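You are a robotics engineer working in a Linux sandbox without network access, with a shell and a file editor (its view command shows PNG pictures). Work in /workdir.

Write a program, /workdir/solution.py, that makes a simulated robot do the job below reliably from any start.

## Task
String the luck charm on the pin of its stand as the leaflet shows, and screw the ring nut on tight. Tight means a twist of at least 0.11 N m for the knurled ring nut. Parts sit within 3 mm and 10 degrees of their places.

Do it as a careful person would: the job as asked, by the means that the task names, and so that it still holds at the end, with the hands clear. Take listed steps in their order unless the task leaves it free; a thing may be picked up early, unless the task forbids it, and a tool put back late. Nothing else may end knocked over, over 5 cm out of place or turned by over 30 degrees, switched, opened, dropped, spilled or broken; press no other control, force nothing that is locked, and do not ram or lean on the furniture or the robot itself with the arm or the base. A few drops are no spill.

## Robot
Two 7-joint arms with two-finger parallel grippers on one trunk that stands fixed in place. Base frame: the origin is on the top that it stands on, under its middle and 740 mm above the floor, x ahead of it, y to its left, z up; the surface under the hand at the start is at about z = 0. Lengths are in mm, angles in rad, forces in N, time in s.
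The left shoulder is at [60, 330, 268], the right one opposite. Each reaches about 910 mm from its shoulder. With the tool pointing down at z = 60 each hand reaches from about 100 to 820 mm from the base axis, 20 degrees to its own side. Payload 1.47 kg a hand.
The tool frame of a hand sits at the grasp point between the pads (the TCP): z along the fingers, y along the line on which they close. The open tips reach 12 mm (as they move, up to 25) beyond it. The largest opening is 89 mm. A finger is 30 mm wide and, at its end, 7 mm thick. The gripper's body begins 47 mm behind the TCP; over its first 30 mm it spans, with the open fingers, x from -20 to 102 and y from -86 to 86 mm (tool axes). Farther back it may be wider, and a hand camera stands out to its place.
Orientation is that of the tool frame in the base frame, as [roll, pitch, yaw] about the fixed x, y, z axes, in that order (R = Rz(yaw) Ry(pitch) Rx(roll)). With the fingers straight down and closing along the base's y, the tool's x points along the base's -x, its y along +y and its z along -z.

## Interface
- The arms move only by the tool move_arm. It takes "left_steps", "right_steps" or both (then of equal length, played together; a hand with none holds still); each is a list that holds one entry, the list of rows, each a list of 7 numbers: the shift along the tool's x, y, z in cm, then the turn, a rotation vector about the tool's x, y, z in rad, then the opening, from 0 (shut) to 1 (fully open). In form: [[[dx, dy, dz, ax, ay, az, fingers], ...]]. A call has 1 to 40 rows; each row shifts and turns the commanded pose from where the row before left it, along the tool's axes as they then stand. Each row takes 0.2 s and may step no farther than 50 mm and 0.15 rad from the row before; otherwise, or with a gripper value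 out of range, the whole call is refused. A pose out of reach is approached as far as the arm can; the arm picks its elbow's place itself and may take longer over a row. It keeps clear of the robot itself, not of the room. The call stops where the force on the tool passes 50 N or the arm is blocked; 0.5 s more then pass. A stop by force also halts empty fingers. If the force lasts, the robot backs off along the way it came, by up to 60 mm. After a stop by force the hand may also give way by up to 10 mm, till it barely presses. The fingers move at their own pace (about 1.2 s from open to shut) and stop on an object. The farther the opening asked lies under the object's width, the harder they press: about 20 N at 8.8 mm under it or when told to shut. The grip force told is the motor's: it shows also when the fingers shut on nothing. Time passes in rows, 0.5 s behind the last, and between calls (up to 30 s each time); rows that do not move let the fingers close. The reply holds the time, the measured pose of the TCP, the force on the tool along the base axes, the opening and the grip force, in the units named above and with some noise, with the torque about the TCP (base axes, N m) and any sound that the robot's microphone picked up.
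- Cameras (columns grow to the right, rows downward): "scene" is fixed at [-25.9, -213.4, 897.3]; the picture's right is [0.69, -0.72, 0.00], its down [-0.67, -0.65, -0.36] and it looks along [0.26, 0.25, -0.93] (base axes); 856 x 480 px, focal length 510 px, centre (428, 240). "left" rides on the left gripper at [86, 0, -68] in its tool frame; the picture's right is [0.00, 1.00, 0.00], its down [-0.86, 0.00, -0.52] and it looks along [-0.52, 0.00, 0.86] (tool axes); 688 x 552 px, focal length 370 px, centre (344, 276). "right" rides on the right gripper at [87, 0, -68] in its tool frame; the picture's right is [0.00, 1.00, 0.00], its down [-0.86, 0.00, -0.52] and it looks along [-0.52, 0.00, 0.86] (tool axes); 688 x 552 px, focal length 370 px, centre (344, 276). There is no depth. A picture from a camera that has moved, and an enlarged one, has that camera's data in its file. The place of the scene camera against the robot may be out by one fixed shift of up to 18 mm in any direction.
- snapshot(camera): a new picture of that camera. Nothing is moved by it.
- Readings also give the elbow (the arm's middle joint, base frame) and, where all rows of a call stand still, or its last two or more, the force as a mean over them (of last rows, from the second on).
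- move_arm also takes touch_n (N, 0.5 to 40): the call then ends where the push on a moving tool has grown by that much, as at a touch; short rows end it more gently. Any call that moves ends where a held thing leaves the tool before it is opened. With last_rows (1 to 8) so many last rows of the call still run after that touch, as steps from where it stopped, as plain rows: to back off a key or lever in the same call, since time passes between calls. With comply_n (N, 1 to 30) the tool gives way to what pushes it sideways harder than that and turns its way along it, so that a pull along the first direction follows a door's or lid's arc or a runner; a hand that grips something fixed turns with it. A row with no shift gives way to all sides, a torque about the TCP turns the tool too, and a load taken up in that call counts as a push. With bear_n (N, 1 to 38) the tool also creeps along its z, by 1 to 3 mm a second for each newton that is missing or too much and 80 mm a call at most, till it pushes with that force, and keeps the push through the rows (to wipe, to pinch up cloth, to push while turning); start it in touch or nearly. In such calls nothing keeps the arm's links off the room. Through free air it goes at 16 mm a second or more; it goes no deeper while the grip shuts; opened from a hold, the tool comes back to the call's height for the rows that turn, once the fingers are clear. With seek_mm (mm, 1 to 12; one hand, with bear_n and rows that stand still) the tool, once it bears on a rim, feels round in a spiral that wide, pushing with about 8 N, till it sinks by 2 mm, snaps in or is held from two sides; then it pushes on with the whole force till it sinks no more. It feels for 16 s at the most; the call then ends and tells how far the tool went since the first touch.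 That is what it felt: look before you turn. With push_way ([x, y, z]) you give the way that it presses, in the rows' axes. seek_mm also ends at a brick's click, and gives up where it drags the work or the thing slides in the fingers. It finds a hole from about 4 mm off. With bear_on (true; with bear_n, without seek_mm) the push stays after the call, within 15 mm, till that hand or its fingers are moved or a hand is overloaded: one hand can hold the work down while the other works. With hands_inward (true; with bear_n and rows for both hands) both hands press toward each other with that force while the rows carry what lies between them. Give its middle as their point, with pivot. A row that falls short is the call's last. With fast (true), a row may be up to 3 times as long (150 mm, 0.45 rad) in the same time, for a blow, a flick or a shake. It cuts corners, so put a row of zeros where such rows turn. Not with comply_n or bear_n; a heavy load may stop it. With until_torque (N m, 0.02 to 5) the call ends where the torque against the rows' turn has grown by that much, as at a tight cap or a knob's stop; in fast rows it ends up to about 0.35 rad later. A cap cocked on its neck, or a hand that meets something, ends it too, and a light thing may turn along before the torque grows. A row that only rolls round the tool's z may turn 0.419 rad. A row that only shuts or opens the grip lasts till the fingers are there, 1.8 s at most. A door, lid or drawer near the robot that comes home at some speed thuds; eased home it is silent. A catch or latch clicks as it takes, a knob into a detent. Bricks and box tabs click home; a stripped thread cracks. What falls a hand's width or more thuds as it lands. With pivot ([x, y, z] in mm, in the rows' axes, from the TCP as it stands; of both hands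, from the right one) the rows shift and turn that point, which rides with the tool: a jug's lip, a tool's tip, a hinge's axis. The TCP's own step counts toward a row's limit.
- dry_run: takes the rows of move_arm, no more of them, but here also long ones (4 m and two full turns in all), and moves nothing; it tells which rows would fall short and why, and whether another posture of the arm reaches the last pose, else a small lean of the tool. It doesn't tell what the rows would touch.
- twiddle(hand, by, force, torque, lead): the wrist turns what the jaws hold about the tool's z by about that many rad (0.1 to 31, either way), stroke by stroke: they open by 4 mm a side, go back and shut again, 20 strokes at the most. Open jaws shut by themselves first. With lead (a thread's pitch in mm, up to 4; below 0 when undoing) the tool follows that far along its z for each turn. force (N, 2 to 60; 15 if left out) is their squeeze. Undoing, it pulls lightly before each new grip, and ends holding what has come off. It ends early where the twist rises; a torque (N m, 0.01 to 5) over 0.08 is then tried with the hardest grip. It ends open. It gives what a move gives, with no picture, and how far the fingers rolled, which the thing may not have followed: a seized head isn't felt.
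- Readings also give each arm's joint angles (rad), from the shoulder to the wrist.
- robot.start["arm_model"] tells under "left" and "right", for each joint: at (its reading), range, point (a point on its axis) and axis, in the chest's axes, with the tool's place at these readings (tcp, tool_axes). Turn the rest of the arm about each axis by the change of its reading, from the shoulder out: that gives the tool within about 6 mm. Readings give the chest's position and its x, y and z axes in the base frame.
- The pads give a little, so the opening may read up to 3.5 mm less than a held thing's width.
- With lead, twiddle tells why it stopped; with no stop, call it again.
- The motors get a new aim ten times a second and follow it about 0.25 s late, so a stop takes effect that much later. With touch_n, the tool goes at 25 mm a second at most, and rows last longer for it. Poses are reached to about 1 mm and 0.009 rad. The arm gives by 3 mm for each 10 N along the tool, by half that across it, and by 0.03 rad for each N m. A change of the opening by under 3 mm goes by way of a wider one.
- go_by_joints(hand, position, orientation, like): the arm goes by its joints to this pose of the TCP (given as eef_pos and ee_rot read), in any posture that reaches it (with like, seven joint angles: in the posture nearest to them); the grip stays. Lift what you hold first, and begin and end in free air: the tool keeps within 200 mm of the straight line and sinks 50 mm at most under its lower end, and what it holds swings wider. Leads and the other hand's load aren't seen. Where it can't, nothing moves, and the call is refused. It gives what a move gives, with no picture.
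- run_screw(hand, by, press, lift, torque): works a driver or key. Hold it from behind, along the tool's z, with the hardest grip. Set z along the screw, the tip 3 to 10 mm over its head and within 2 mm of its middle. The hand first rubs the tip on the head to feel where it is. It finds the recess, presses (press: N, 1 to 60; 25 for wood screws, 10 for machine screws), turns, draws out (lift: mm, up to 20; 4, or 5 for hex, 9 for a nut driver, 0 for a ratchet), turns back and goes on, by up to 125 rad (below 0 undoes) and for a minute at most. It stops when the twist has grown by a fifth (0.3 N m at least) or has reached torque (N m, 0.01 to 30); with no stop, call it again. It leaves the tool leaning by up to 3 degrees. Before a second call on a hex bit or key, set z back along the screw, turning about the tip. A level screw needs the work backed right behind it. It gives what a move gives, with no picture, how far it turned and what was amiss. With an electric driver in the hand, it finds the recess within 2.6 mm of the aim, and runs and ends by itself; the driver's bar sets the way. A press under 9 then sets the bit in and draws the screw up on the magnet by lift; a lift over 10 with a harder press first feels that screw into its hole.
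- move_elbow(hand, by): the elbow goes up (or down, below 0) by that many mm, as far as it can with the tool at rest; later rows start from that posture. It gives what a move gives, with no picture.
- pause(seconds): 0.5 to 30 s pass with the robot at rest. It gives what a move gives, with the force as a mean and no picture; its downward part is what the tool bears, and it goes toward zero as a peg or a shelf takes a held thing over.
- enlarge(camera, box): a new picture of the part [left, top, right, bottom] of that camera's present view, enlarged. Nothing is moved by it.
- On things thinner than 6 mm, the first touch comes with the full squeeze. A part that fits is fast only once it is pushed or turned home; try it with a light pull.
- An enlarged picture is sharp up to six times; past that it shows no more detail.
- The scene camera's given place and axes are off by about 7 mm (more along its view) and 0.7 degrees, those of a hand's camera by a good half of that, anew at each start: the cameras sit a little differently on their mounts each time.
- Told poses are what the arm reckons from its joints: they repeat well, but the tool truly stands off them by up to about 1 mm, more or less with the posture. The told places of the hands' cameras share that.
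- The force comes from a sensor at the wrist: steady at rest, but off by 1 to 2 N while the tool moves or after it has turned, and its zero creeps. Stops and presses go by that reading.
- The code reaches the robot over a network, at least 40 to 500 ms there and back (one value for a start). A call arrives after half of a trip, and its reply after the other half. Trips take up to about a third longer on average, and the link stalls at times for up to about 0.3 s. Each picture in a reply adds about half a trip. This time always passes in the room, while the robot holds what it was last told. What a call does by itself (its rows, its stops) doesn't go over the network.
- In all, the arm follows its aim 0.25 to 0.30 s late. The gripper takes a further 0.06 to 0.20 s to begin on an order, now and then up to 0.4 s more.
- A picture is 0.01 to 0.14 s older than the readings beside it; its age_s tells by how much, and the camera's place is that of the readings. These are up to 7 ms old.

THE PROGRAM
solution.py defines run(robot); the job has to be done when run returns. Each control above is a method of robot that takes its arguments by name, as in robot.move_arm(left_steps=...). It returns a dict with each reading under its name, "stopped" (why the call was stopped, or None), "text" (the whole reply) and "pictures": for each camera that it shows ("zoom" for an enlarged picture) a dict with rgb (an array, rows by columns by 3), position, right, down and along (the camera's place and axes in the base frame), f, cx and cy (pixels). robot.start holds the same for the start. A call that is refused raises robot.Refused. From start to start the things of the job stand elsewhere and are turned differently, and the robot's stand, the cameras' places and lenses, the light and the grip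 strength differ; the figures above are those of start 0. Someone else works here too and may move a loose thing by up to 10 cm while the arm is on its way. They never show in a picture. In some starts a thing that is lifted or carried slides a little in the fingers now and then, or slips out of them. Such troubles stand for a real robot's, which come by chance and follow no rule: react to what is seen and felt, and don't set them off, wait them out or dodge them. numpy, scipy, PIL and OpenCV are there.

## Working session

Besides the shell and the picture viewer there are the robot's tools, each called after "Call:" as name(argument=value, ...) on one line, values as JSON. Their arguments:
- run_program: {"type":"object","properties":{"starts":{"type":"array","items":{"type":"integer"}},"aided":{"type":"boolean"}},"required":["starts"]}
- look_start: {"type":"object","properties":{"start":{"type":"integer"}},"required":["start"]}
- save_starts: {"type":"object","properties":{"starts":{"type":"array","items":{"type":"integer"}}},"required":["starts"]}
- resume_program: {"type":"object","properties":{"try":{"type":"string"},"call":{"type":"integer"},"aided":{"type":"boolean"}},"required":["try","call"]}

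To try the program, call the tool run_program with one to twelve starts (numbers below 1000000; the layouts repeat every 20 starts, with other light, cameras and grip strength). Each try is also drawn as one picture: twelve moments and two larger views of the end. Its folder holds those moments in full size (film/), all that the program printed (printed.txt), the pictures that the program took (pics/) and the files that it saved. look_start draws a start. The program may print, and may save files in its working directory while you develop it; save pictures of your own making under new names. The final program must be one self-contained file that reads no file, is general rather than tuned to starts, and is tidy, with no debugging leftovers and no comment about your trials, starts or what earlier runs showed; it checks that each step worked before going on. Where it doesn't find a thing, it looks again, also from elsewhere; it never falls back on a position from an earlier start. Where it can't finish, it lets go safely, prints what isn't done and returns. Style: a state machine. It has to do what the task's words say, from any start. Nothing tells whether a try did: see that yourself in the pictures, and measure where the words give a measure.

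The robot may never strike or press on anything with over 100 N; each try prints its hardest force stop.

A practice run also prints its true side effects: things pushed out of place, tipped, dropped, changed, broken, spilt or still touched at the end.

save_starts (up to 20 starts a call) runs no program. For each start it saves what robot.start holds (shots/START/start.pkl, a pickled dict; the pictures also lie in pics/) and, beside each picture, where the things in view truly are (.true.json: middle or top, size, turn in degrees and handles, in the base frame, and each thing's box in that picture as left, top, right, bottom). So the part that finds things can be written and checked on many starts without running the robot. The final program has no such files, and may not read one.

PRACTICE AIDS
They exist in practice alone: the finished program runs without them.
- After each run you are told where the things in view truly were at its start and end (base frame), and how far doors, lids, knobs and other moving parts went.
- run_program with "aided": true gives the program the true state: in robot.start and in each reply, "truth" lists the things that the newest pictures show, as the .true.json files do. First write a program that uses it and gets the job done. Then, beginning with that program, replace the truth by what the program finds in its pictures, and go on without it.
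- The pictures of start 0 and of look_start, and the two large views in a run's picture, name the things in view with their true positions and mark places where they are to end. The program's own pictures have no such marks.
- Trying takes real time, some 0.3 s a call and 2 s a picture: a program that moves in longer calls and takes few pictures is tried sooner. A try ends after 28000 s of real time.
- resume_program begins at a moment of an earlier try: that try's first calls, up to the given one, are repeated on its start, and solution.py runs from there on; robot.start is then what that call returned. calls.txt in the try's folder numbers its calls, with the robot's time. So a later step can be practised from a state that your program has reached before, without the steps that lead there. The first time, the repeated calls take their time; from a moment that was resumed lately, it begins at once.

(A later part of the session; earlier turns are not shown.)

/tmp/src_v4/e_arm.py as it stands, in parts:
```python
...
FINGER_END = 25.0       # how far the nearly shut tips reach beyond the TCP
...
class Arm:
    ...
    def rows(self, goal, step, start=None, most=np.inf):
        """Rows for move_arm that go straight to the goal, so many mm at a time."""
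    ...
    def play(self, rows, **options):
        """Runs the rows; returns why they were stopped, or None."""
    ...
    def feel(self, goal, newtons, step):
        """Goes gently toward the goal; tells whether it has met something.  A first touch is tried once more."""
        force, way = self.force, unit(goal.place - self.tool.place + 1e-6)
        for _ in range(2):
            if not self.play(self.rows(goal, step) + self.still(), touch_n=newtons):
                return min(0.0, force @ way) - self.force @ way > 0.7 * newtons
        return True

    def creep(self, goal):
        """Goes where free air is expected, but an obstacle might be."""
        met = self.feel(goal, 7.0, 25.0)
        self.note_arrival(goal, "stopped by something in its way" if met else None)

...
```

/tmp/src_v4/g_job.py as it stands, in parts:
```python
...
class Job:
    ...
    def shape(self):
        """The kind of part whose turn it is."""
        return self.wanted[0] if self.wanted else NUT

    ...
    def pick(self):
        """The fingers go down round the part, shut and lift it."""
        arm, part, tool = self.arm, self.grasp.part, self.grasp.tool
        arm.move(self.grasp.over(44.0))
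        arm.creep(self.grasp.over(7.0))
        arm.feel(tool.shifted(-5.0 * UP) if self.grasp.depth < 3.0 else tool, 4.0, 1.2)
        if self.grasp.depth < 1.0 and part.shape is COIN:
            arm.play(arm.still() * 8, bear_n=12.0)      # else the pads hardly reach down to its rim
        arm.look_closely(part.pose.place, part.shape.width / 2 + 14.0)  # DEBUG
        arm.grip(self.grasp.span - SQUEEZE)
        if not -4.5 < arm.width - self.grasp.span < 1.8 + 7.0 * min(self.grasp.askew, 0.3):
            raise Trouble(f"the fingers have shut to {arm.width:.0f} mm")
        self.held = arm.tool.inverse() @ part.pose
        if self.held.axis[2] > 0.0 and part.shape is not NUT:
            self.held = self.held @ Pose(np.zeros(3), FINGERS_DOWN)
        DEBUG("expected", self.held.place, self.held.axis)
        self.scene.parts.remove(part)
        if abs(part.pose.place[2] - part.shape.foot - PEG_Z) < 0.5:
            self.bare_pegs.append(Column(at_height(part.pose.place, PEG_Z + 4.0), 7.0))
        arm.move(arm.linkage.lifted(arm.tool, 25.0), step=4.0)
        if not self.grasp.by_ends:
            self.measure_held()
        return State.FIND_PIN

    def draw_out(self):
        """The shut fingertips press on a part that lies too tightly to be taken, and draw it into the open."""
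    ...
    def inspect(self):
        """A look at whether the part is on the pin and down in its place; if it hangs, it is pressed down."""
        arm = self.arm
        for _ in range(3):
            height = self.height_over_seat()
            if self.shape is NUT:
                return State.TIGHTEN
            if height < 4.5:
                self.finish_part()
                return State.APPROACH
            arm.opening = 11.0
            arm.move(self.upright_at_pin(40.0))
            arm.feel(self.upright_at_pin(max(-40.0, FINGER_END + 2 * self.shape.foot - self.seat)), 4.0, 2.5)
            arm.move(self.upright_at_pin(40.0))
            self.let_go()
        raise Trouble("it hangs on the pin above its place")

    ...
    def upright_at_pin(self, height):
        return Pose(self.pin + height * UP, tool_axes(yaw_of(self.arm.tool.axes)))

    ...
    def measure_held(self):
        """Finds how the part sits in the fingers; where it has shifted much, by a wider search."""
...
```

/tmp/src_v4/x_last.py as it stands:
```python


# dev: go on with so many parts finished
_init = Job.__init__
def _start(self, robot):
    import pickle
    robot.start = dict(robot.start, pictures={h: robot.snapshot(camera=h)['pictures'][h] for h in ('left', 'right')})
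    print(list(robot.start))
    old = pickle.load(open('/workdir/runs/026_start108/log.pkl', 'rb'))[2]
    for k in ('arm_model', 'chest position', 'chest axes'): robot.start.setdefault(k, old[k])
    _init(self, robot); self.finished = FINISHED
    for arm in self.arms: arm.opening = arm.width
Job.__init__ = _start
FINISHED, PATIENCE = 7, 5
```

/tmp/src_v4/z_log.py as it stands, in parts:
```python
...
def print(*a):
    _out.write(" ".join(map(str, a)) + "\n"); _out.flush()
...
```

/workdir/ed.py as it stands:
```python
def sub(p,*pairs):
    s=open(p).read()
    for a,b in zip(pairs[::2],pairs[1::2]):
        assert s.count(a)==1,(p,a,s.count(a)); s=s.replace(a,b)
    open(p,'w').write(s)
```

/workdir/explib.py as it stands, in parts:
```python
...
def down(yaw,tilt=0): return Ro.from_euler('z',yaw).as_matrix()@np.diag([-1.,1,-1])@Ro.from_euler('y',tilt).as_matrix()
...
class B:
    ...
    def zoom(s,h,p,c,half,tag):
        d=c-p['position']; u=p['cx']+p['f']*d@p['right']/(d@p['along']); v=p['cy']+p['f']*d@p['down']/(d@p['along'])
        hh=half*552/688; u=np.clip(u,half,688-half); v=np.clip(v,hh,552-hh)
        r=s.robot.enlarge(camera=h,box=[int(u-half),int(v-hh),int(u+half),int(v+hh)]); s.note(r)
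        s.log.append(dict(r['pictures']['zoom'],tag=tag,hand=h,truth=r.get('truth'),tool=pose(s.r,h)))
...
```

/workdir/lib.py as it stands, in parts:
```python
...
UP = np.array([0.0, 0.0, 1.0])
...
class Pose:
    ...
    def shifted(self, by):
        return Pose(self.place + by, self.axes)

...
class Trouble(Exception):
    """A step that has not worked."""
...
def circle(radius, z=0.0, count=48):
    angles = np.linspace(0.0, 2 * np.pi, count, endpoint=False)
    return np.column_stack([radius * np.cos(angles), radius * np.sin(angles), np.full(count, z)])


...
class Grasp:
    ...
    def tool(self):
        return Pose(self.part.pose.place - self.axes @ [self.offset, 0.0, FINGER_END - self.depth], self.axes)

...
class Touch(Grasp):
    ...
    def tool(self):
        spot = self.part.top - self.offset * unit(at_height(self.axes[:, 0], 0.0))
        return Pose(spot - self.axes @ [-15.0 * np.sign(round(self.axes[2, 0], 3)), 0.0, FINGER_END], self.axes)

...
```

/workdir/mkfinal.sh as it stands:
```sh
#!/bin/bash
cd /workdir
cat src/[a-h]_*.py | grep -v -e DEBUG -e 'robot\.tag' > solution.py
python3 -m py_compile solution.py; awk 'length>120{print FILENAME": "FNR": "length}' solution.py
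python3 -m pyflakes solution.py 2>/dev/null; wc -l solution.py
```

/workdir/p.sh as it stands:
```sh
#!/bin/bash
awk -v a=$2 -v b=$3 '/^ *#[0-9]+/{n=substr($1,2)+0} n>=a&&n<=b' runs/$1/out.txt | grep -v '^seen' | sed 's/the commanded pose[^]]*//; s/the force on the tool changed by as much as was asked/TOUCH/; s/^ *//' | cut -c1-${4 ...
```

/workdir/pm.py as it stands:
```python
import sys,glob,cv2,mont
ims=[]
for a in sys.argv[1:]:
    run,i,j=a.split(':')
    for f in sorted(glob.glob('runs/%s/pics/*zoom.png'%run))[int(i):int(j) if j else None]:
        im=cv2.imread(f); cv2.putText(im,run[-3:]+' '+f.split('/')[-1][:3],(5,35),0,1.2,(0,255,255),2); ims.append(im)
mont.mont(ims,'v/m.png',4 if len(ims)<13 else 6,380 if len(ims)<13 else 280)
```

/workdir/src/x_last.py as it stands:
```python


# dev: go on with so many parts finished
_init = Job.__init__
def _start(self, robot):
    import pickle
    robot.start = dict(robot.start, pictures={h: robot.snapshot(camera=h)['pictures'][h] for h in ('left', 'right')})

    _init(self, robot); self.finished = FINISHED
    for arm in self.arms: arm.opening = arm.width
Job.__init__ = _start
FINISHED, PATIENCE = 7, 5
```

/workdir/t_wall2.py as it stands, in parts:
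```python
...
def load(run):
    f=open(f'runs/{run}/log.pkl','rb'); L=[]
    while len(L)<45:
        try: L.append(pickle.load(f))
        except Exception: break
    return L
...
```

```bash
cd /workdir && python3 - <<'E'
from ed import sub
sub('src/g_job.py','''            self.measure_held()
            aside =''','''            self.measure_held()
            if self.held_poorly:
                raise Trouble("it has turned in the fingers")
            aside =''')
sub('src/g_job.py','''if it hangs, it is pressed down."""''','''if it hangs, it is rubbed loose."""''')
sub('src/g_job.py','''            arm.feel(self.upright_at_pin(max(-40.0, FINGER_END + 2 * self.shape.foot - self.seat)), 4.0, 2.5)
''','''            if arm.feel(self.upright_at_pin(max(-40.0, FINGER_END + 2 * self.shape.foot - self.seat)), 4.0, 2.5):
                arm.rub()
''')
sub('src/e_arm.py','''    def creep(self, goal):''','''    def rub(self):
        """Presses lightly on what the fingertips touch, and works it to and fro in three directions."""
        strokes = [self.tool.shifted(side * way - 1.5 * UP) for way in circle(1.5, count=3) for side in (0, 1, -1)]
        poses = [self.tool, *strokes, self.tool]
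        self.play([row for start, goal in zip(poses, poses[1:]) for row in self.rows(goal, 0.8, start)])

    def creep(self, goal):''')
E
sed 's/^FINISHED, PATIENCE = .*/FINISHED, PATIENCE = 5, 2\nJob.approach = lambda self: State.DONE/; s/self.finished = FINISHED/self.finished = FINISHED; self.offered = True/' src/x_last.py > /tmp/x_hang.py; ./mk.sh /tmp/x_hang.py; python3 pm.py 039_start230:0:8
```

```text
(no output)
```

Call:
resume_program(try="039_start300", call=268)

```text
start 300: the program ran to its end; ended at 514 s after 76 calls; force stops 0; side effects: none; picture: runs/041_start300/film.png
truly, at the start (base frame, mm): stringing stand middle [245.0, -15.0, 106.0], turned 168.0 degrees; rosewood bead middle [367.0, 256.0, 9.0], turned -83.0 degrees; large brass coin middle [235.0, -150.0, 19.0], turned -90.0 degrees; jade disc middle [305.0, -150.0, 23.0], turned -90.0 degrees; lacquer bead middle [285.0, 221.0, 21.0], turned 12.0 degrees; jade disc middle [305.0, -225.0, 23.0], turned -90.0 degrees; large brass coin middle [235.0, -225.0, 19.0], turned -90.0 degrees; porcelain bead middle [173.0, 255.0, 9.0], turned 151.0 degrees; knurled ring nut middle [351.0, -90.0, 19.0], turned 176.0 degrees; luck charm leaflet middle [477.0, -54.0, 133.0], turned -90.0 degrees; coin board middle [270.0, -215.0, 11.0], turned -90.0 degrees; amber bead middle [308.0, 149.0, 18.0], turned -92.0 degrees; bead board middle [275.0, 215.0, 4.0], turned -92.0 degrees; onyx bead middle [243.0, 281.0, 17.0], turned -92.0 degrees
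truly, at the end (base frame, mm): stringing stand middle [245.0, -15.0, 106.0], turned 168.0 degrees; rosewood bead middle [245.0, -15.0, 127.0], turned -121.0 degrees; jade disc middle [245.0, -15.0, 143.0], turned -52.0 degrees; lacquer bead middle [245.0, -15.0, 160.0], turned -40.0 degrees; jade disc middle [245.0, -15.0, 178.0], turned -40.0 degrees; large brass coin middle [245.0, -15.0, 183.0], turned -54.0 degrees; porcelain bead middle [173.0, 255.0, 9.0], turned 151.0 degrees; knurled ring nut middle [351.0, -90.0, 19.0], turned 176.0 degrees; luck charm leaflet middle [477.0, -54.0, 133.0], turned -90.0 degrees; amber bead middle [308.0, 149.0, 18.0], turned -92.0 degrees; coin board middle [270.0, -215.0, 11.0], turned -90.0 degrees; bead board middle [275.0, 215.0, 4.0], turned -92.0 degrees; onyx bead middle [243.0, 281.0, 17.0], turned -92.0 degrees
```

View /workdir/v/m.png

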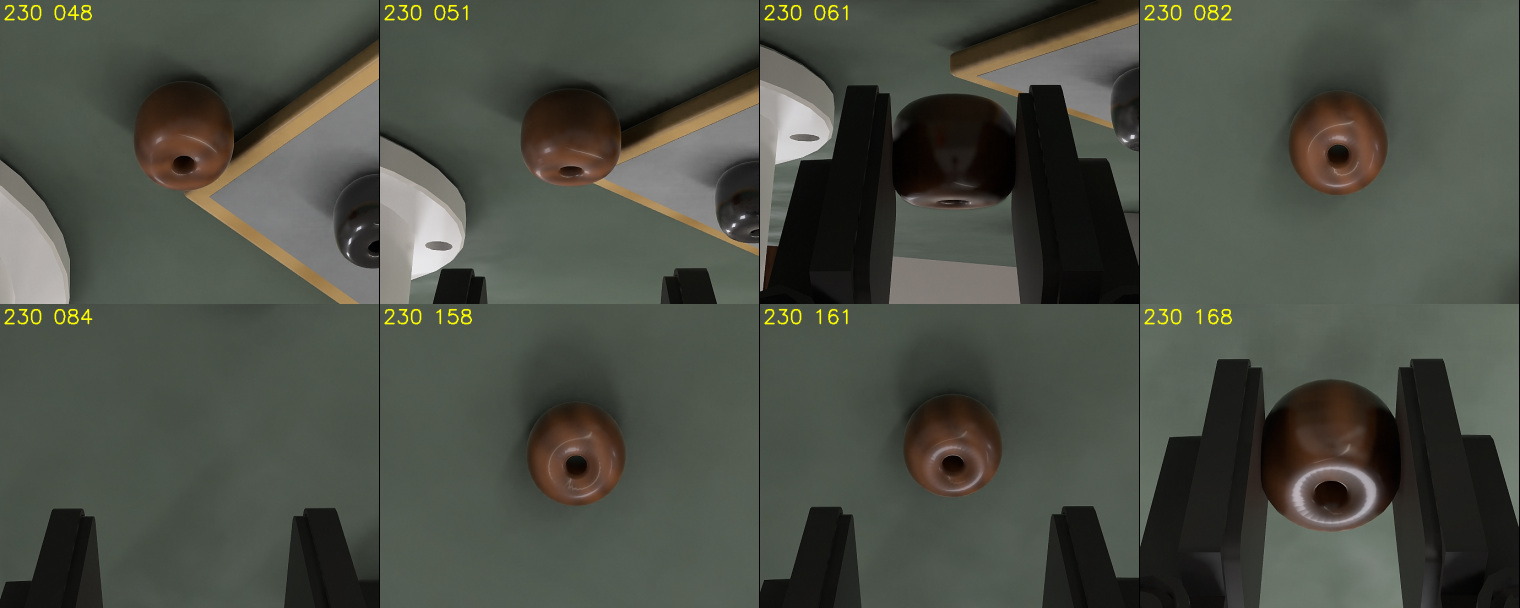

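```bash
cd /workdir && ./p.sh 041_start300 62 80 170 | grep -v "dry_run\|enlarge" | sed 's/ T .*\[.*\] \[/ [/; s/ T -*0.*\]//'
```

```text
#63 494s move_arm r 2  [258.8, 30.1, 285.2] F [0.2, 0.5, 0.0] 
pin [245.66 -15.36 211.86] 0.75
#65 496s move_arm r 5  [229.1, -63.9, 285.5] F [0.2, 0.2, 0.0] 
pin [245.66 -15.2  211.83] 0.71
PIN [245.53 -15.24 212.06] 0.03
STATE INSPECT brass coin
#67 498s move_arm r 2  [229.5, -63.6, 272.7] F [0.1, 0.0, -0.2] 
on pin [-0.56  0.81 21.5 ] [0.02 0.07 1.  ] 0.94
HEIGHT 21.01 0.46
#69 500s move_arm r 4  [245.3, -15.2, 251.8] F [0.4, -0.2, -0.1] 
#70 503s move_arm r 18 {'touch_n': 4.0} [245.3, -14.9, 230.2] F [-0.8, 0.3, 0.6] ["stopped in row 11 (right hand): T
#71 504s move_arm r 10 {'touch_n': 4.0} [245.5, -14.7, 230.2] F [0.1, -0.4, 0.8] ["stopped in row 3 (right hand): TO
#72 510s move_arm r 27  [245.1, -15.4, 230.5] F [0.6, -0.3, 0.0] 
#73 511s move_arm r 2  [245.8, -14.7, 252.2] F [0.2, -0.3, -0.1] 
#74 513s move_arm r 1  [245.7, -14.7, 252.1] F [0.4, -0.1, -0.1] 
#75 514s move_arm r 2  [246.3, -15.8, 272.0] F [-0.2, -0.4, -0.1] 
on pin [-0.6   0.37  0.42] [-0.  0.  1.] 0.82
HEIGHT -0.8 0.09
STATE APPROACH porcelain bead
Not done: porcelain bead, ring nut. The ring nut is not tight.
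real time 437 cpu 21
```

```bash
cd /workdir && ./mkfinal.sh && cp solution.py /tmp/final_v5.py; cp -r src /tmp/src_v5
```

```text
1660 solution.py
```

Call:
run_program(starts=[307,308,309,310,311,312,313,314])

```text
start 307: the program ran to its end; ended at 639 s after 387 calls; force stops 0; side effects: none; picture: runs/042_start307/film.png
truly, at the start (base frame, mm): stringing stand middle [189.0, -124.0, 106.0], turned -93.0 degrees; large brass coin middle [185.0, -250.0, 19.0], turned -90.0 degrees; jade disc middle [255.0, -250.0, 23.0], turned -90.0 degrees; lacquer bead middle [337.0, 164.0, 13.0], turned 123.0 degrees; jade disc middle [255.0, -325.0, 23.0], turned -90.0 degrees; large brass coin middle [185.0, -325.0, 19.0], turned -90.0 degrees; porcelain bead middle [317.0, 248.0, 9.0], turned -9.0 degrees; knurled ring nut middle [272.0, -403.0, 27.0], turned 141.0 degrees; luck charm leaflet middle [419.0, -108.0, 133.0], turned -91.0 degrees; amber bead middle [238.0, 34.0, 18.0], turned -90.0 degrees; bead board middle [203.0, 99.0, 4.0], turned -90.0 degrees; onyx bead middle [168.0, 164.0, 17.0], turned -90.0 degrees; coin board middle [220.0, -315.0, 11.0], turned -90.0 degrees
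truly, at the end (base frame, mm): stringing stand middle [189.0, -124.0, 106.0], turned -93.0 degrees; rosewood bead middle [189.0, -124.0, 127.0], turned -45.0 degrees; jade disc middle [190.0, -124.0, 143.0], turned -52.0 degrees; lacquer bead middle [189.0, -124.0, 160.0], turned 157.0 degrees; jade disc middle [189.0, -124.0, 178.0], turned -34.0 degrees; large brass coin middle [189.0, -124.0, 184.0], turned -59.0 degrees; porcelain bead middle [189.0, -124.0, 193.0], turned 10.0 degrees; knurled ring nut middle [189.0, -124.0, 221.0], turned -177.0 degrees; red t-shirt middle [99.0, 657.0, 43.0], its own corners (two of the hem, then the upper outer ends) [[18.0, 669.0, 7.0], [107.0, 684.0, 6.0], [118.0, 557.0, 6.0], [45.0, 733.0, 7.0]], the middle of its top edge [187.0, 597.0, 7.0], 16% lying open; coin board middle [220.0, -315.0, 11.0], turned -90.0 degrees; bamboo washing basket middle [0.0, 650.0, 38.0], turned -90.0 degrees
The luck charm is strung, and the ring nut is tight.

start 308: the program ran to its end; ended at 639 s after 362 calls; force stops 0; side effects: none; picture: runs/042_start308/film.png
truly, at the start (base frame, mm): stringing stand middle [336.0, -79.0, 106.0], turned 89.0 degrees; rosewood bead middle [152.0, -187.0, 9.0], turned 93.0 degrees; large brass coin middle [291.0, -201.0, 19.0], turned -88.0 degrees; jade disc middle [361.0, -199.0, 23.0], turned -88.0 degrees; lacquer bead middle [399.0, 270.0, 13.0], turned -165.0 degrees; jade disc middle [363.0, -274.0, 23.0], turned -88.0 degrees; large brass coin middle [293.0, -276.0, 19.0], turned -88.0 degrees; porcelain bead middle [210.0, -95.0, 9.0], turned -31.0 degrees; knurled ring nut middle [224.0, -238.0, 19.0], turned 1.0 degrees; luck charm leaflet middle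 [520.0, -56.0, 133.0], turned -89.0 degrees; amber bead middle [361.0, 70.0, 18.0], turned -82.0 degrees; bead board middle [317.0, 130.0, 4.0], turned -82.0 degrees; onyx bead middle [273.0, 189.0, 17.0], turned -82.0 degrees; coin board middle [328.0, -265.0, 11.0], turned -88.0 degrees
truly, at the end (base frame, mm): stringing stand middle [336.0, -79.0, 106.0], turned 89.0 degrees; jade disc middle [335.0, -79.0, 143.0], turned -64.0 degrees; lacquer bead middle [336.0, -79.0, 160.0], turned 157.0 degrees; jade disc middle [336.0, -79.0, 178.0], turned -67.0 degrees; large brass coin middle [336.0, -79.0, 184.0], turned -67.0 degrees; porcelain bead middle [335.0, -79.0, 193.0], turned -67.0 degrees; knurled ring nut middle [336.0, -79.0, 221.0], turned -13.0 degrees; red t-shirt middle [199.0, 707.0, 43.0], its own corners (two of the hem, then the upper outer ends) [[118.0, 719.0, 7.0], [207.0, 734.0, 6.0], [218.0, 607.0, 6.0], [145.0, 783.0, 7.0]], the middle of its top edge [287.0, 647.0, 7.0], 16% lying open; coin board middle [327.0, -265.0, 11.0], turned -88.0 degrees; bamboo washing basket middle [100.0, 700.0, 38.0], turned -90.0 degrees
The luck charm is strung, and the ring nut is tight.

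start 309: the program ran to its end; ended at 745 s after 454 calls; force stops 0; side effects: none; picture: runs/042_start309/film.png
truly, at the start (base frame, mm): stringing stand middle [226.0, 188.0, 106.0], turned 101.0 degrees; rosewood bead middle [167.0, 457.0, 9.0], turned -132.0 degrees; large brass coin middle [235.0, 50.0, 19.0], turned -90.0 degrees; jade disc middle [305.0, 50.0, 23.0], turned -90.0 degrees; lacquer bead middle [339.0, 196.0, 13.0], turned 94.0 degrees; jade disc middle [305.0, -25.0, 23.0], turned -90.0 degrees; large brass coin middle [235.0, -25.0, 19.0], turned -90.0 degrees; porcelain bead middle [213.0, 395.0, 17.0], turned -62.0 degrees; knurled ring nut middle [360.0, -188.0, 19.0], turned -33.0 degrees; luck charm leaflet middle [476.0, 194.0, 133.0], turned -89.0 degrees; coin board middle [270.0, -15.0, 11.0], turned -90.0 degrees; amber bead middle [317.0, 335.0, 18.0], turned -89.0 degrees; bead board middle [281.0, 400.0, 4.0], turned -89.0 degrees; onyx bead middle [245.0, 464.0, 17.0], turned -89.0 degrees
truly, at the end (base frame, mm): stringing stand middle [226.0, 188.0, 106.0], turned 101.0 degrees; rosewood bead middle [227.0, 188.0, 127.0], turned -130.0 degrees; large brass coin middle [226.0, 189.0, 137.0], turned -99.0 degrees; jade disc middle [226.0, 188.0, 143.0], turned -75.0 degrees; lacquer bead middle [226.0, 188.0, 160.0], turned 72.0 degrees; jade disc middle [226.0, 188.0, 178.0], turned 162.0 degrees; large brass coin middle [226.0, 188.0, 184.0], turned 157.0 degrees; porcelain bead middle [226.0, 188.0, 193.0], turned -107.0 degrees; knurled ring nut middle [226.0, 188.0, 221.0], turned -110.0 degrees; onyx bead middle [245.0, 464.0, 17.0], turned -89.0 degrees; bead board middle [281.0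, 400.0, 4.0], turned -89.0 degrees; amber bead middle [317.0, 335.0, 18.0], turned -89.0 degrees; coin board middle [270.0, -15.0, 11.0], turned -90.0 degrees; luck charm leaflet middle [476.0, 194.0, 133.0], turned -89.0 degrees
Setback with the rosewood bead in PICK: the fingers have shut to 14 mm
The luck charm is strung, and the ring nut is tight.

start 310: the program ran to its end; ended at 947 s after 553 calls; force stops 0; side effects: none; picture: runs/042_start310/film.png
truly, at the start (base frame, mm): stringing stand middle [152.0, -15.0, 106.0], turned 18.0 degrees; rosewood bead middle [165.0, 300.0, 9.0], turned 19.0 degrees; large brass coin middle [185.0, -150.0, 19.0], turned -90.0 degrees; jade disc middle [255.0, -150.0, 23.0], turned -90.0 degrees; lacquer bead middle [207.0, 386.0, 13.0], turned 40.0 degrees; jade disc middle [255.0, -225.0, 23.0], turned -90.0 degrees; large brass coin middle [185.0, -225.0, 19.0], turned -90.0 degrees; porcelain bead middle [305.0, 320.0, 9.0], turned 79.0 degrees; knurled ring nut middle [139.0, -203.0, 19.0], turned 102.0 degrees; luck charm leaflet middle [415.0, -10.0, 133.0], turned -91.0 degrees; amber bead middle [255.0, 120.0, 18.0], turned -90.0 degrees; coin board middle [220.0, -215.0, 11.0], turned -90.0 degrees; bead board middle [220.0, 185.0, 4.0], turned -90.0 degrees; onyx bead middle [185.0, 250.0, 17.0], turned -90.0 degrees
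truly, at the end (base frame, mm): stringing stand middle [152.0, -15.0, 106.0], turned 18.0 degrees; jade disc middle [152.0, -15.0, 143.0], turned -153.0 degrees; jade disc middle [152.0, -14.0, 178.0], turned -119.0 degrees; large brass coin middle [152.0, -15.0, 184.0], turned -58.0 degrees; porcelain bead middle [153.0, -15.0, 193.0], turned 13.0 degrees; knurled ring nut middle [152.0, -15.0, 221.0], turned 5.0 degrees; red t-shirt middle [99.0, 757.0, 43.0], its own corners (two of the hem, then the upper outer ends) [[18.0, 769.0, 7.0], [107.0, 784.0, 6.0], [118.0, 657.0, 6.0], [45.0, 833.0, 7.0]], the middle of its top edge [187.0, 697.0, 7.0], 16% lying open; onyx bead middle [185.0, 250.0, 17.0], turned -90.0 degrees; coin board middle [220.0, -215.0, 11.0], turned -90.0 degrees
Setback with the rosewood bead in PICK: it is not to be seen between the fingers
Setback with the rosewood bead in PICK: the fingers have shut to 14 mm
Setback with the ring nut in APPROACH: it is not where it was
The luck charm is strung, and the ring nut is tight.

start 311: the program ran to its end; ended at 670 s after 352 calls; force stops 0; side effects: none; picture: runs/042_start311/film.png
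truly, at the start (base frame, mm): stringing stand middle [289.0, -67.0, 106.0], turned 173.0 degrees; rosewood bead middle [374.0, 268.0, 9.0], turned -87.0 degrees; large brass coin middle [335.0, -200.0, 19.0], turned -90.0 degrees; jade disc middle [405.0, -200.0, 23.0], turned -90.0 degrees; lacquer bead middle [435.0, 149.0, 21.0], turned -94.0 degrees; jade disc middle [405.0, -275.0, 23.0], turned -90.0 degrees; large brass coin middle [335.0, -275.0, 19.0], turned -90.0 degrees; porcelain bead middle [411.0, -89.0, 9.0], turned 173.0 degrees; knurled ring nut middle [320.0, -428.0, 19.0], turned 146.0 degrees; luck charm leaflet middle [564.0, -80.0, 133.0], turned -89.0 degrees; amber bead middle [405.0, 70.0, 18.0], turned -90.0 degrees; bead board middle [370.0, 135.0, 4.0], turned -90.0 degrees; onyx bead middle [335.0, 200.0, 17.0], turned -90.0 degrees; coin board middle [370.0, -265.0, 11.0], turned -90.0 degrees
truly, at the end (base frame, mm): stringing stand middle [289.0, -67.0, 106.0], turned 173.0 degrees; rosewood bead middle [289.0, -67.0, 127.0], turned -126.0 degrees; jade disc middle [289.0, -66.0, 143.0], turned -64.0 degrees; lacquer bead middle [289.0, -67.0, 160.0], turned -117.0 degrees; jade disc middle [289.0, -67.0, 178.0], turned -60.0 degrees; large brass coin middle [289.0, -67.0, 184.0], turned -60.0 degrees; porcelain bead middle [289.0, -67.0, 193.0], turned -177.0 degrees; knurled ring nut middle [289.0, -67.0, 221.0], turned -179.0 degrees; red t-shirt middle [249.0, 707.0, 43.0], its own corners (two of the hem, then the upper outer ends) [[168.0, 719.0, 7.0], [257.0, 734.0, 6.0], [268.0, 607.0, 6.0], [195.0, 783.0, 7.0]], the middle of its top edge [337.0, 647.0, 7.0], 16% lying open; bamboo washing basket middle [150.0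, 700.0, 38.0], turned -90.0 degrees; coin board middle [370.0, -265.0, 11.0], turned -90.0 degrees; checked towel middle [44.0, 700.0, 22.0], its own corners [[-48.0, 799.0, 31.0], [-48.0, 593.0, 34.0], [139.0, 606.0, 6.0], [150.0, 817.0, 6.0]], 36% lying open; onyx bead middle [335.0, 200.0, 17.0], turned -90.0 degrees
The luck charm is strung, and the ring nut is tight.

start 312: the program ran to its end; ended at 718 s after 357 calls; force stops 0; side effects: none; picture: runs/042_start312/film.png
truly, at the start (base frame, mm): stringing stand middle [296.0, -56.0, 106.0], turned -95.0 degrees; rosewood bead middle [266.0, 142.0, 9.0], turned -92.0 degrees; large brass coin middle [335.0, -200.0, 19.0], turned -90.0 degrees; jade disc middle [405.0, -200.0, 23.0], turned -90.0 degrees; lacquer bead middle [411.0, 273.0, 13.0], turned -74.0 degrees; jade disc middle [405.0, -275.0, 23.0], turned -90.0 degrees; large brass coin middle [335.0, -275.0, 19.0], turned -90.0 degrees; porcelain bead middle [258.0, 58.0, 9.0], turned -85.0 degrees; knurled ring nut middle [356.0, -397.0, 19.0], turned 20.0 degrees; luck charm leaflet middle [566.0, -48.0, 133.0], turned -88.0 degrees; coin board middle [370.0, -265.0, 11.0], turned -90.0 degrees; amber bead middle [405.0, 70.0, 18.0], turned -90.0 degrees; bead board middle [370.0, 135.0, 4.0], turned -90.0 degrees; onyx bead middle [335.0, 200.0, 17.0], turned -90.0 degrees
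truly, at the end (base frame, mm): stringing stand middle [296.0, -56.0, 106.0], turned -95.0 degrees; rosewood bead middle [296.0, -56.0, 127.0], turned -122.0 degrees; jade disc middle [296.0, -56.0, 143.0], turned -63.0 degrees; lacquer bead middle [295.0, -56.0, 160.0], turned -120.0 degrees; jade disc middle [296.0, -56.0, 178.0], turned -60.0 degrees; large brass coin middle [296.0, -56.0, 184.0], turned -60.0 degrees; porcelain bead middle [296.0, -57.0, 193.0], turned -98.0 degrees; knurled ring nut middle [296.0, -56.0, 221.0], turned 55.0 degrees; red t-shirt middle [249.0, 707.0, 43.0], its own corners (two of the hem, then the upper outer ends) [[168.0, 719.0, 7.0], [257.0, 734.0, 6.0], [268.0, 607.0, 6.0], [195.0, 783.0, 7.0]], the middle of its top edge [337.0, 647.0, 7.0], 16% lying open; bamboo washing basket middle [150.0, 700.0, 38.0], turned -90.0 degrees; coin board middle [370.0, -265.0, 11.0], turned -90.0 degrees; checked towel middle [44.0, 700.0, 22.0], its own corners [[-48.0, 799.0, 31.0], [-48.0, 593.0, 34.0], [139.0, 606.0, 6.0], [150.0, 817.0, 6.0]], 36% lying open; onyx bead middle [335.0, 200.0, 17.0], turned -90.0 degrees
The luck charm is strung, and the ring nut is tight.

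start 313: the program ran to its end; ended at 807 s after 401 calls; force stops 0; side effects: none; picture: runs/042_start313/film.png
truly, at the start (base frame, mm): stringing stand middle [167.0, -71.0, 106.0], turned -85.0 degrees; rosewood bead middle [106.0, 62.0, 9.0], turned -131.0 degrees; large brass coin middle [185.0, -200.0, 19.0], turned -90.0 degrees; jade disc middle [255.0, -200.0, 23.0], turned -90.0 degrees; lacquer bead middle [222.0, 270.0, 13.0], turned -139.0 degrees; jade disc middle [255.0, -275.0, 23.0], turned -90.0 degrees; large brass coin middle [185.0, -275.0, 19.0], turned -90.0 degrees; porcelain bead middle [300.0, -86.0, 9.0], turned -90.0 degrees; knurled ring nut middle [292.0, -129.0, 19.0], turned -55.0 degrees; luck charm leaflet middle [426.0, -54.0, 133.0], turned -89.0 degrees; amber bead middle [256.0, 79.0, 18.0], turned -94.0 degrees; bead board middle [225.0, 146.0, 4.0], turned -94.0 degrees; coin board middle [220.0, -265.0, 11.0], turned -90.0 degrees; onyx bead middle [194.0, 213.0, 17.0], turned -94.0 degrees
truly, at the end (base frame, mm): stringing stand middle [167.0, -71.0, 106.0], turned -85.0 degrees; rosewood bead middle [166.0, -71.0, 127.0], turned -74.0 degrees; jade disc middle [166.0, -70.0, 143.0], turned -45.0 degrees; jade disc middle [166.0, -71.0, 178.0], turned -46.0 degrees; large brass coin middle [167.0, -71.0, 184.0], turned -70.0 degrees; porcelain bead middle [167.0, -71.0, 193.0], turned -64.0 degrees; knurled ring nut middle [167.0, -71.0, 221.0], turned -103.0 degrees; red t-shirt middle [99.0, 707.0, 43.0], its own corners (two of the hem, then the upper outer ends) [[18.0, 719.0, 7.0], [107.0, 734.0, 6.0], [118.0, 607.0, 6.0], [45.0, 783.0, 7.0]], the middle of its top edge [187.0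, 647.0, 7.0], 16% lying open; coin board middle [220.0, -265.0, 11.0], turned -90.0 degrees; bamboo washing basket middle [0.0, 700.0, 38.0], turned -90.0 degrees; onyx bead middle [194.0, 213.0, 17.0], turned -94.0 degrees
Setback with the rosewood bead in APPROACH: it is not where it was
The luck charm is strung, and the ring nut is tight.

start 314: the program ran to its end; ended at 697 s after 365 calls; force stops 0; side effects: none; picture: runs/042_start314/film.png
truly, at the start (base frame, mm): stringing stand middle [172.0, -1.0, 106.0], turned -91.0 degrees; rosewood bead middle [125.0, 136.0, 9.0], turned 171.0 degrees; large brass coin middle [185.0, -150.0, 19.0], turned -90.0 degrees; jade disc middle [255.0, -150.0, 23.0], turned -90.0 degrees; lacquer bead middle [344.0, 274.0, 13.0], turned 102.0 degrees; jade disc middle [255.0, -225.0, 23.0], turned -90.0 degrees; large brass coin middle [185.0, -225.0, 19.0], turned -90.0 degrees; porcelain bead middle [237.0, 168.0, 17.0], turned 132.0 degrees; knurled ring nut middle [313.0, -258.0, 19.0], turned 126.0 degrees; luck charm leaflet middle [418.0, -4.0, 133.0], turned -87.0 degrees; amber bead middle [255.0, 120.0, 18.0], turned -90.0 degrees; bead board middle [220.0, 185.0, 4.0], turned -90.0 degrees; onyx bead middle [185.0, 250.0, 17.0], turned -90.0 degrees; coin board middle [220.0, -215.0, 11.0], turned -90.0 degrees
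truly, at the end (base frame, mm): stringing stand middle [172.0, -1.0, 106.0], turned -91.0 degrees; jade disc middle [172.0, -1.0, 143.0], turned -18.0 degrees; lacquer bead middle [172.0, -1.0, 160.0], turned 40.0 degrees; jade disc middle [171.0, -1.0, 178.0], turned -52.0 degrees; large brass coin middle [172.0, -2.0, 184.0], turned -74.0 degrees; porcelain bead middle [171.0, -1.0, 193.0], turned 62.0 degrees; knurled ring nut middle [172.0, -1.0, 221.0], turned 153.0 degrees; coin board middle [220.0, -215.0, 11.0], turned -90.0 degrees; onyx bead middle [185.0, 250.0, 17.0], turned -90.0 degrees
The luck charm is strung, and the ring nut is tight.
```

```bash
cd /workdir && cat > seq.sh <<'E'
#!/bin/bash
for r in "$@"; do echo -n "$r: "; awk '{printf "%s", ($4=="enlarge"?((++e)?"":""):$4=="pause"?"pause#"$1"(after E"e") ":"")}' runs/$r/calls.txt; echo; done
E
chmod +x seq.sh; ./seq.sh 042_start309 042_start310 042_start313; cat > where.py <<'E'
import sys,glob,json,numpy as np
for a in sys.argv[1:]:
    run,i,j=a.split(':')
    for f in sorted(glob.glob('runs/%s/pics/*zoom.json'%run))[int(i):int(j)]:
        d=json.load(open(f)); p=np.array(d['position']); r=np.array(d['along'])+np.array(d['right'])*(344-d['cx'])/d['f']+np.array(d['down'])*(276-d['cy'])/d['f']
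        print(run[-3:],f.split('/')[-1][:3],(p+r*(13-p[2])/r[2]).round()[:2],end='; ')
E
python3 where.py 042_start309:0:4 042_start310:0:7 042_start313:0:4;  python3 pm.py 042_start309:1:3 042_start310:2:6 042_start313:0:3
```

```text
042_start309: pause#41(after E2) 
042_start310: pause#51(after E3) pause#74(after E5) pause#475(after E60) 
042_start313: pause#38(after E2) 
309 040 [176. 462.]; 309 043 [174. 462.]; 309 093 [150. 554.]; 309 096 [147. 555.]; 310 048 [169. 301.]; 310 051 [170. 305.]; 310 061 [121. 255.]; 310 082 [292. 368.]; 310 084 [292. 368.]; 310 164 [385. 369.]; 310 167 [386. 369.]; 313 045 [114.  60.]; 313 048 [113.  59.]; 313 094 [ 79. 134.]; 313 097 [ 79. 135.]; 
```

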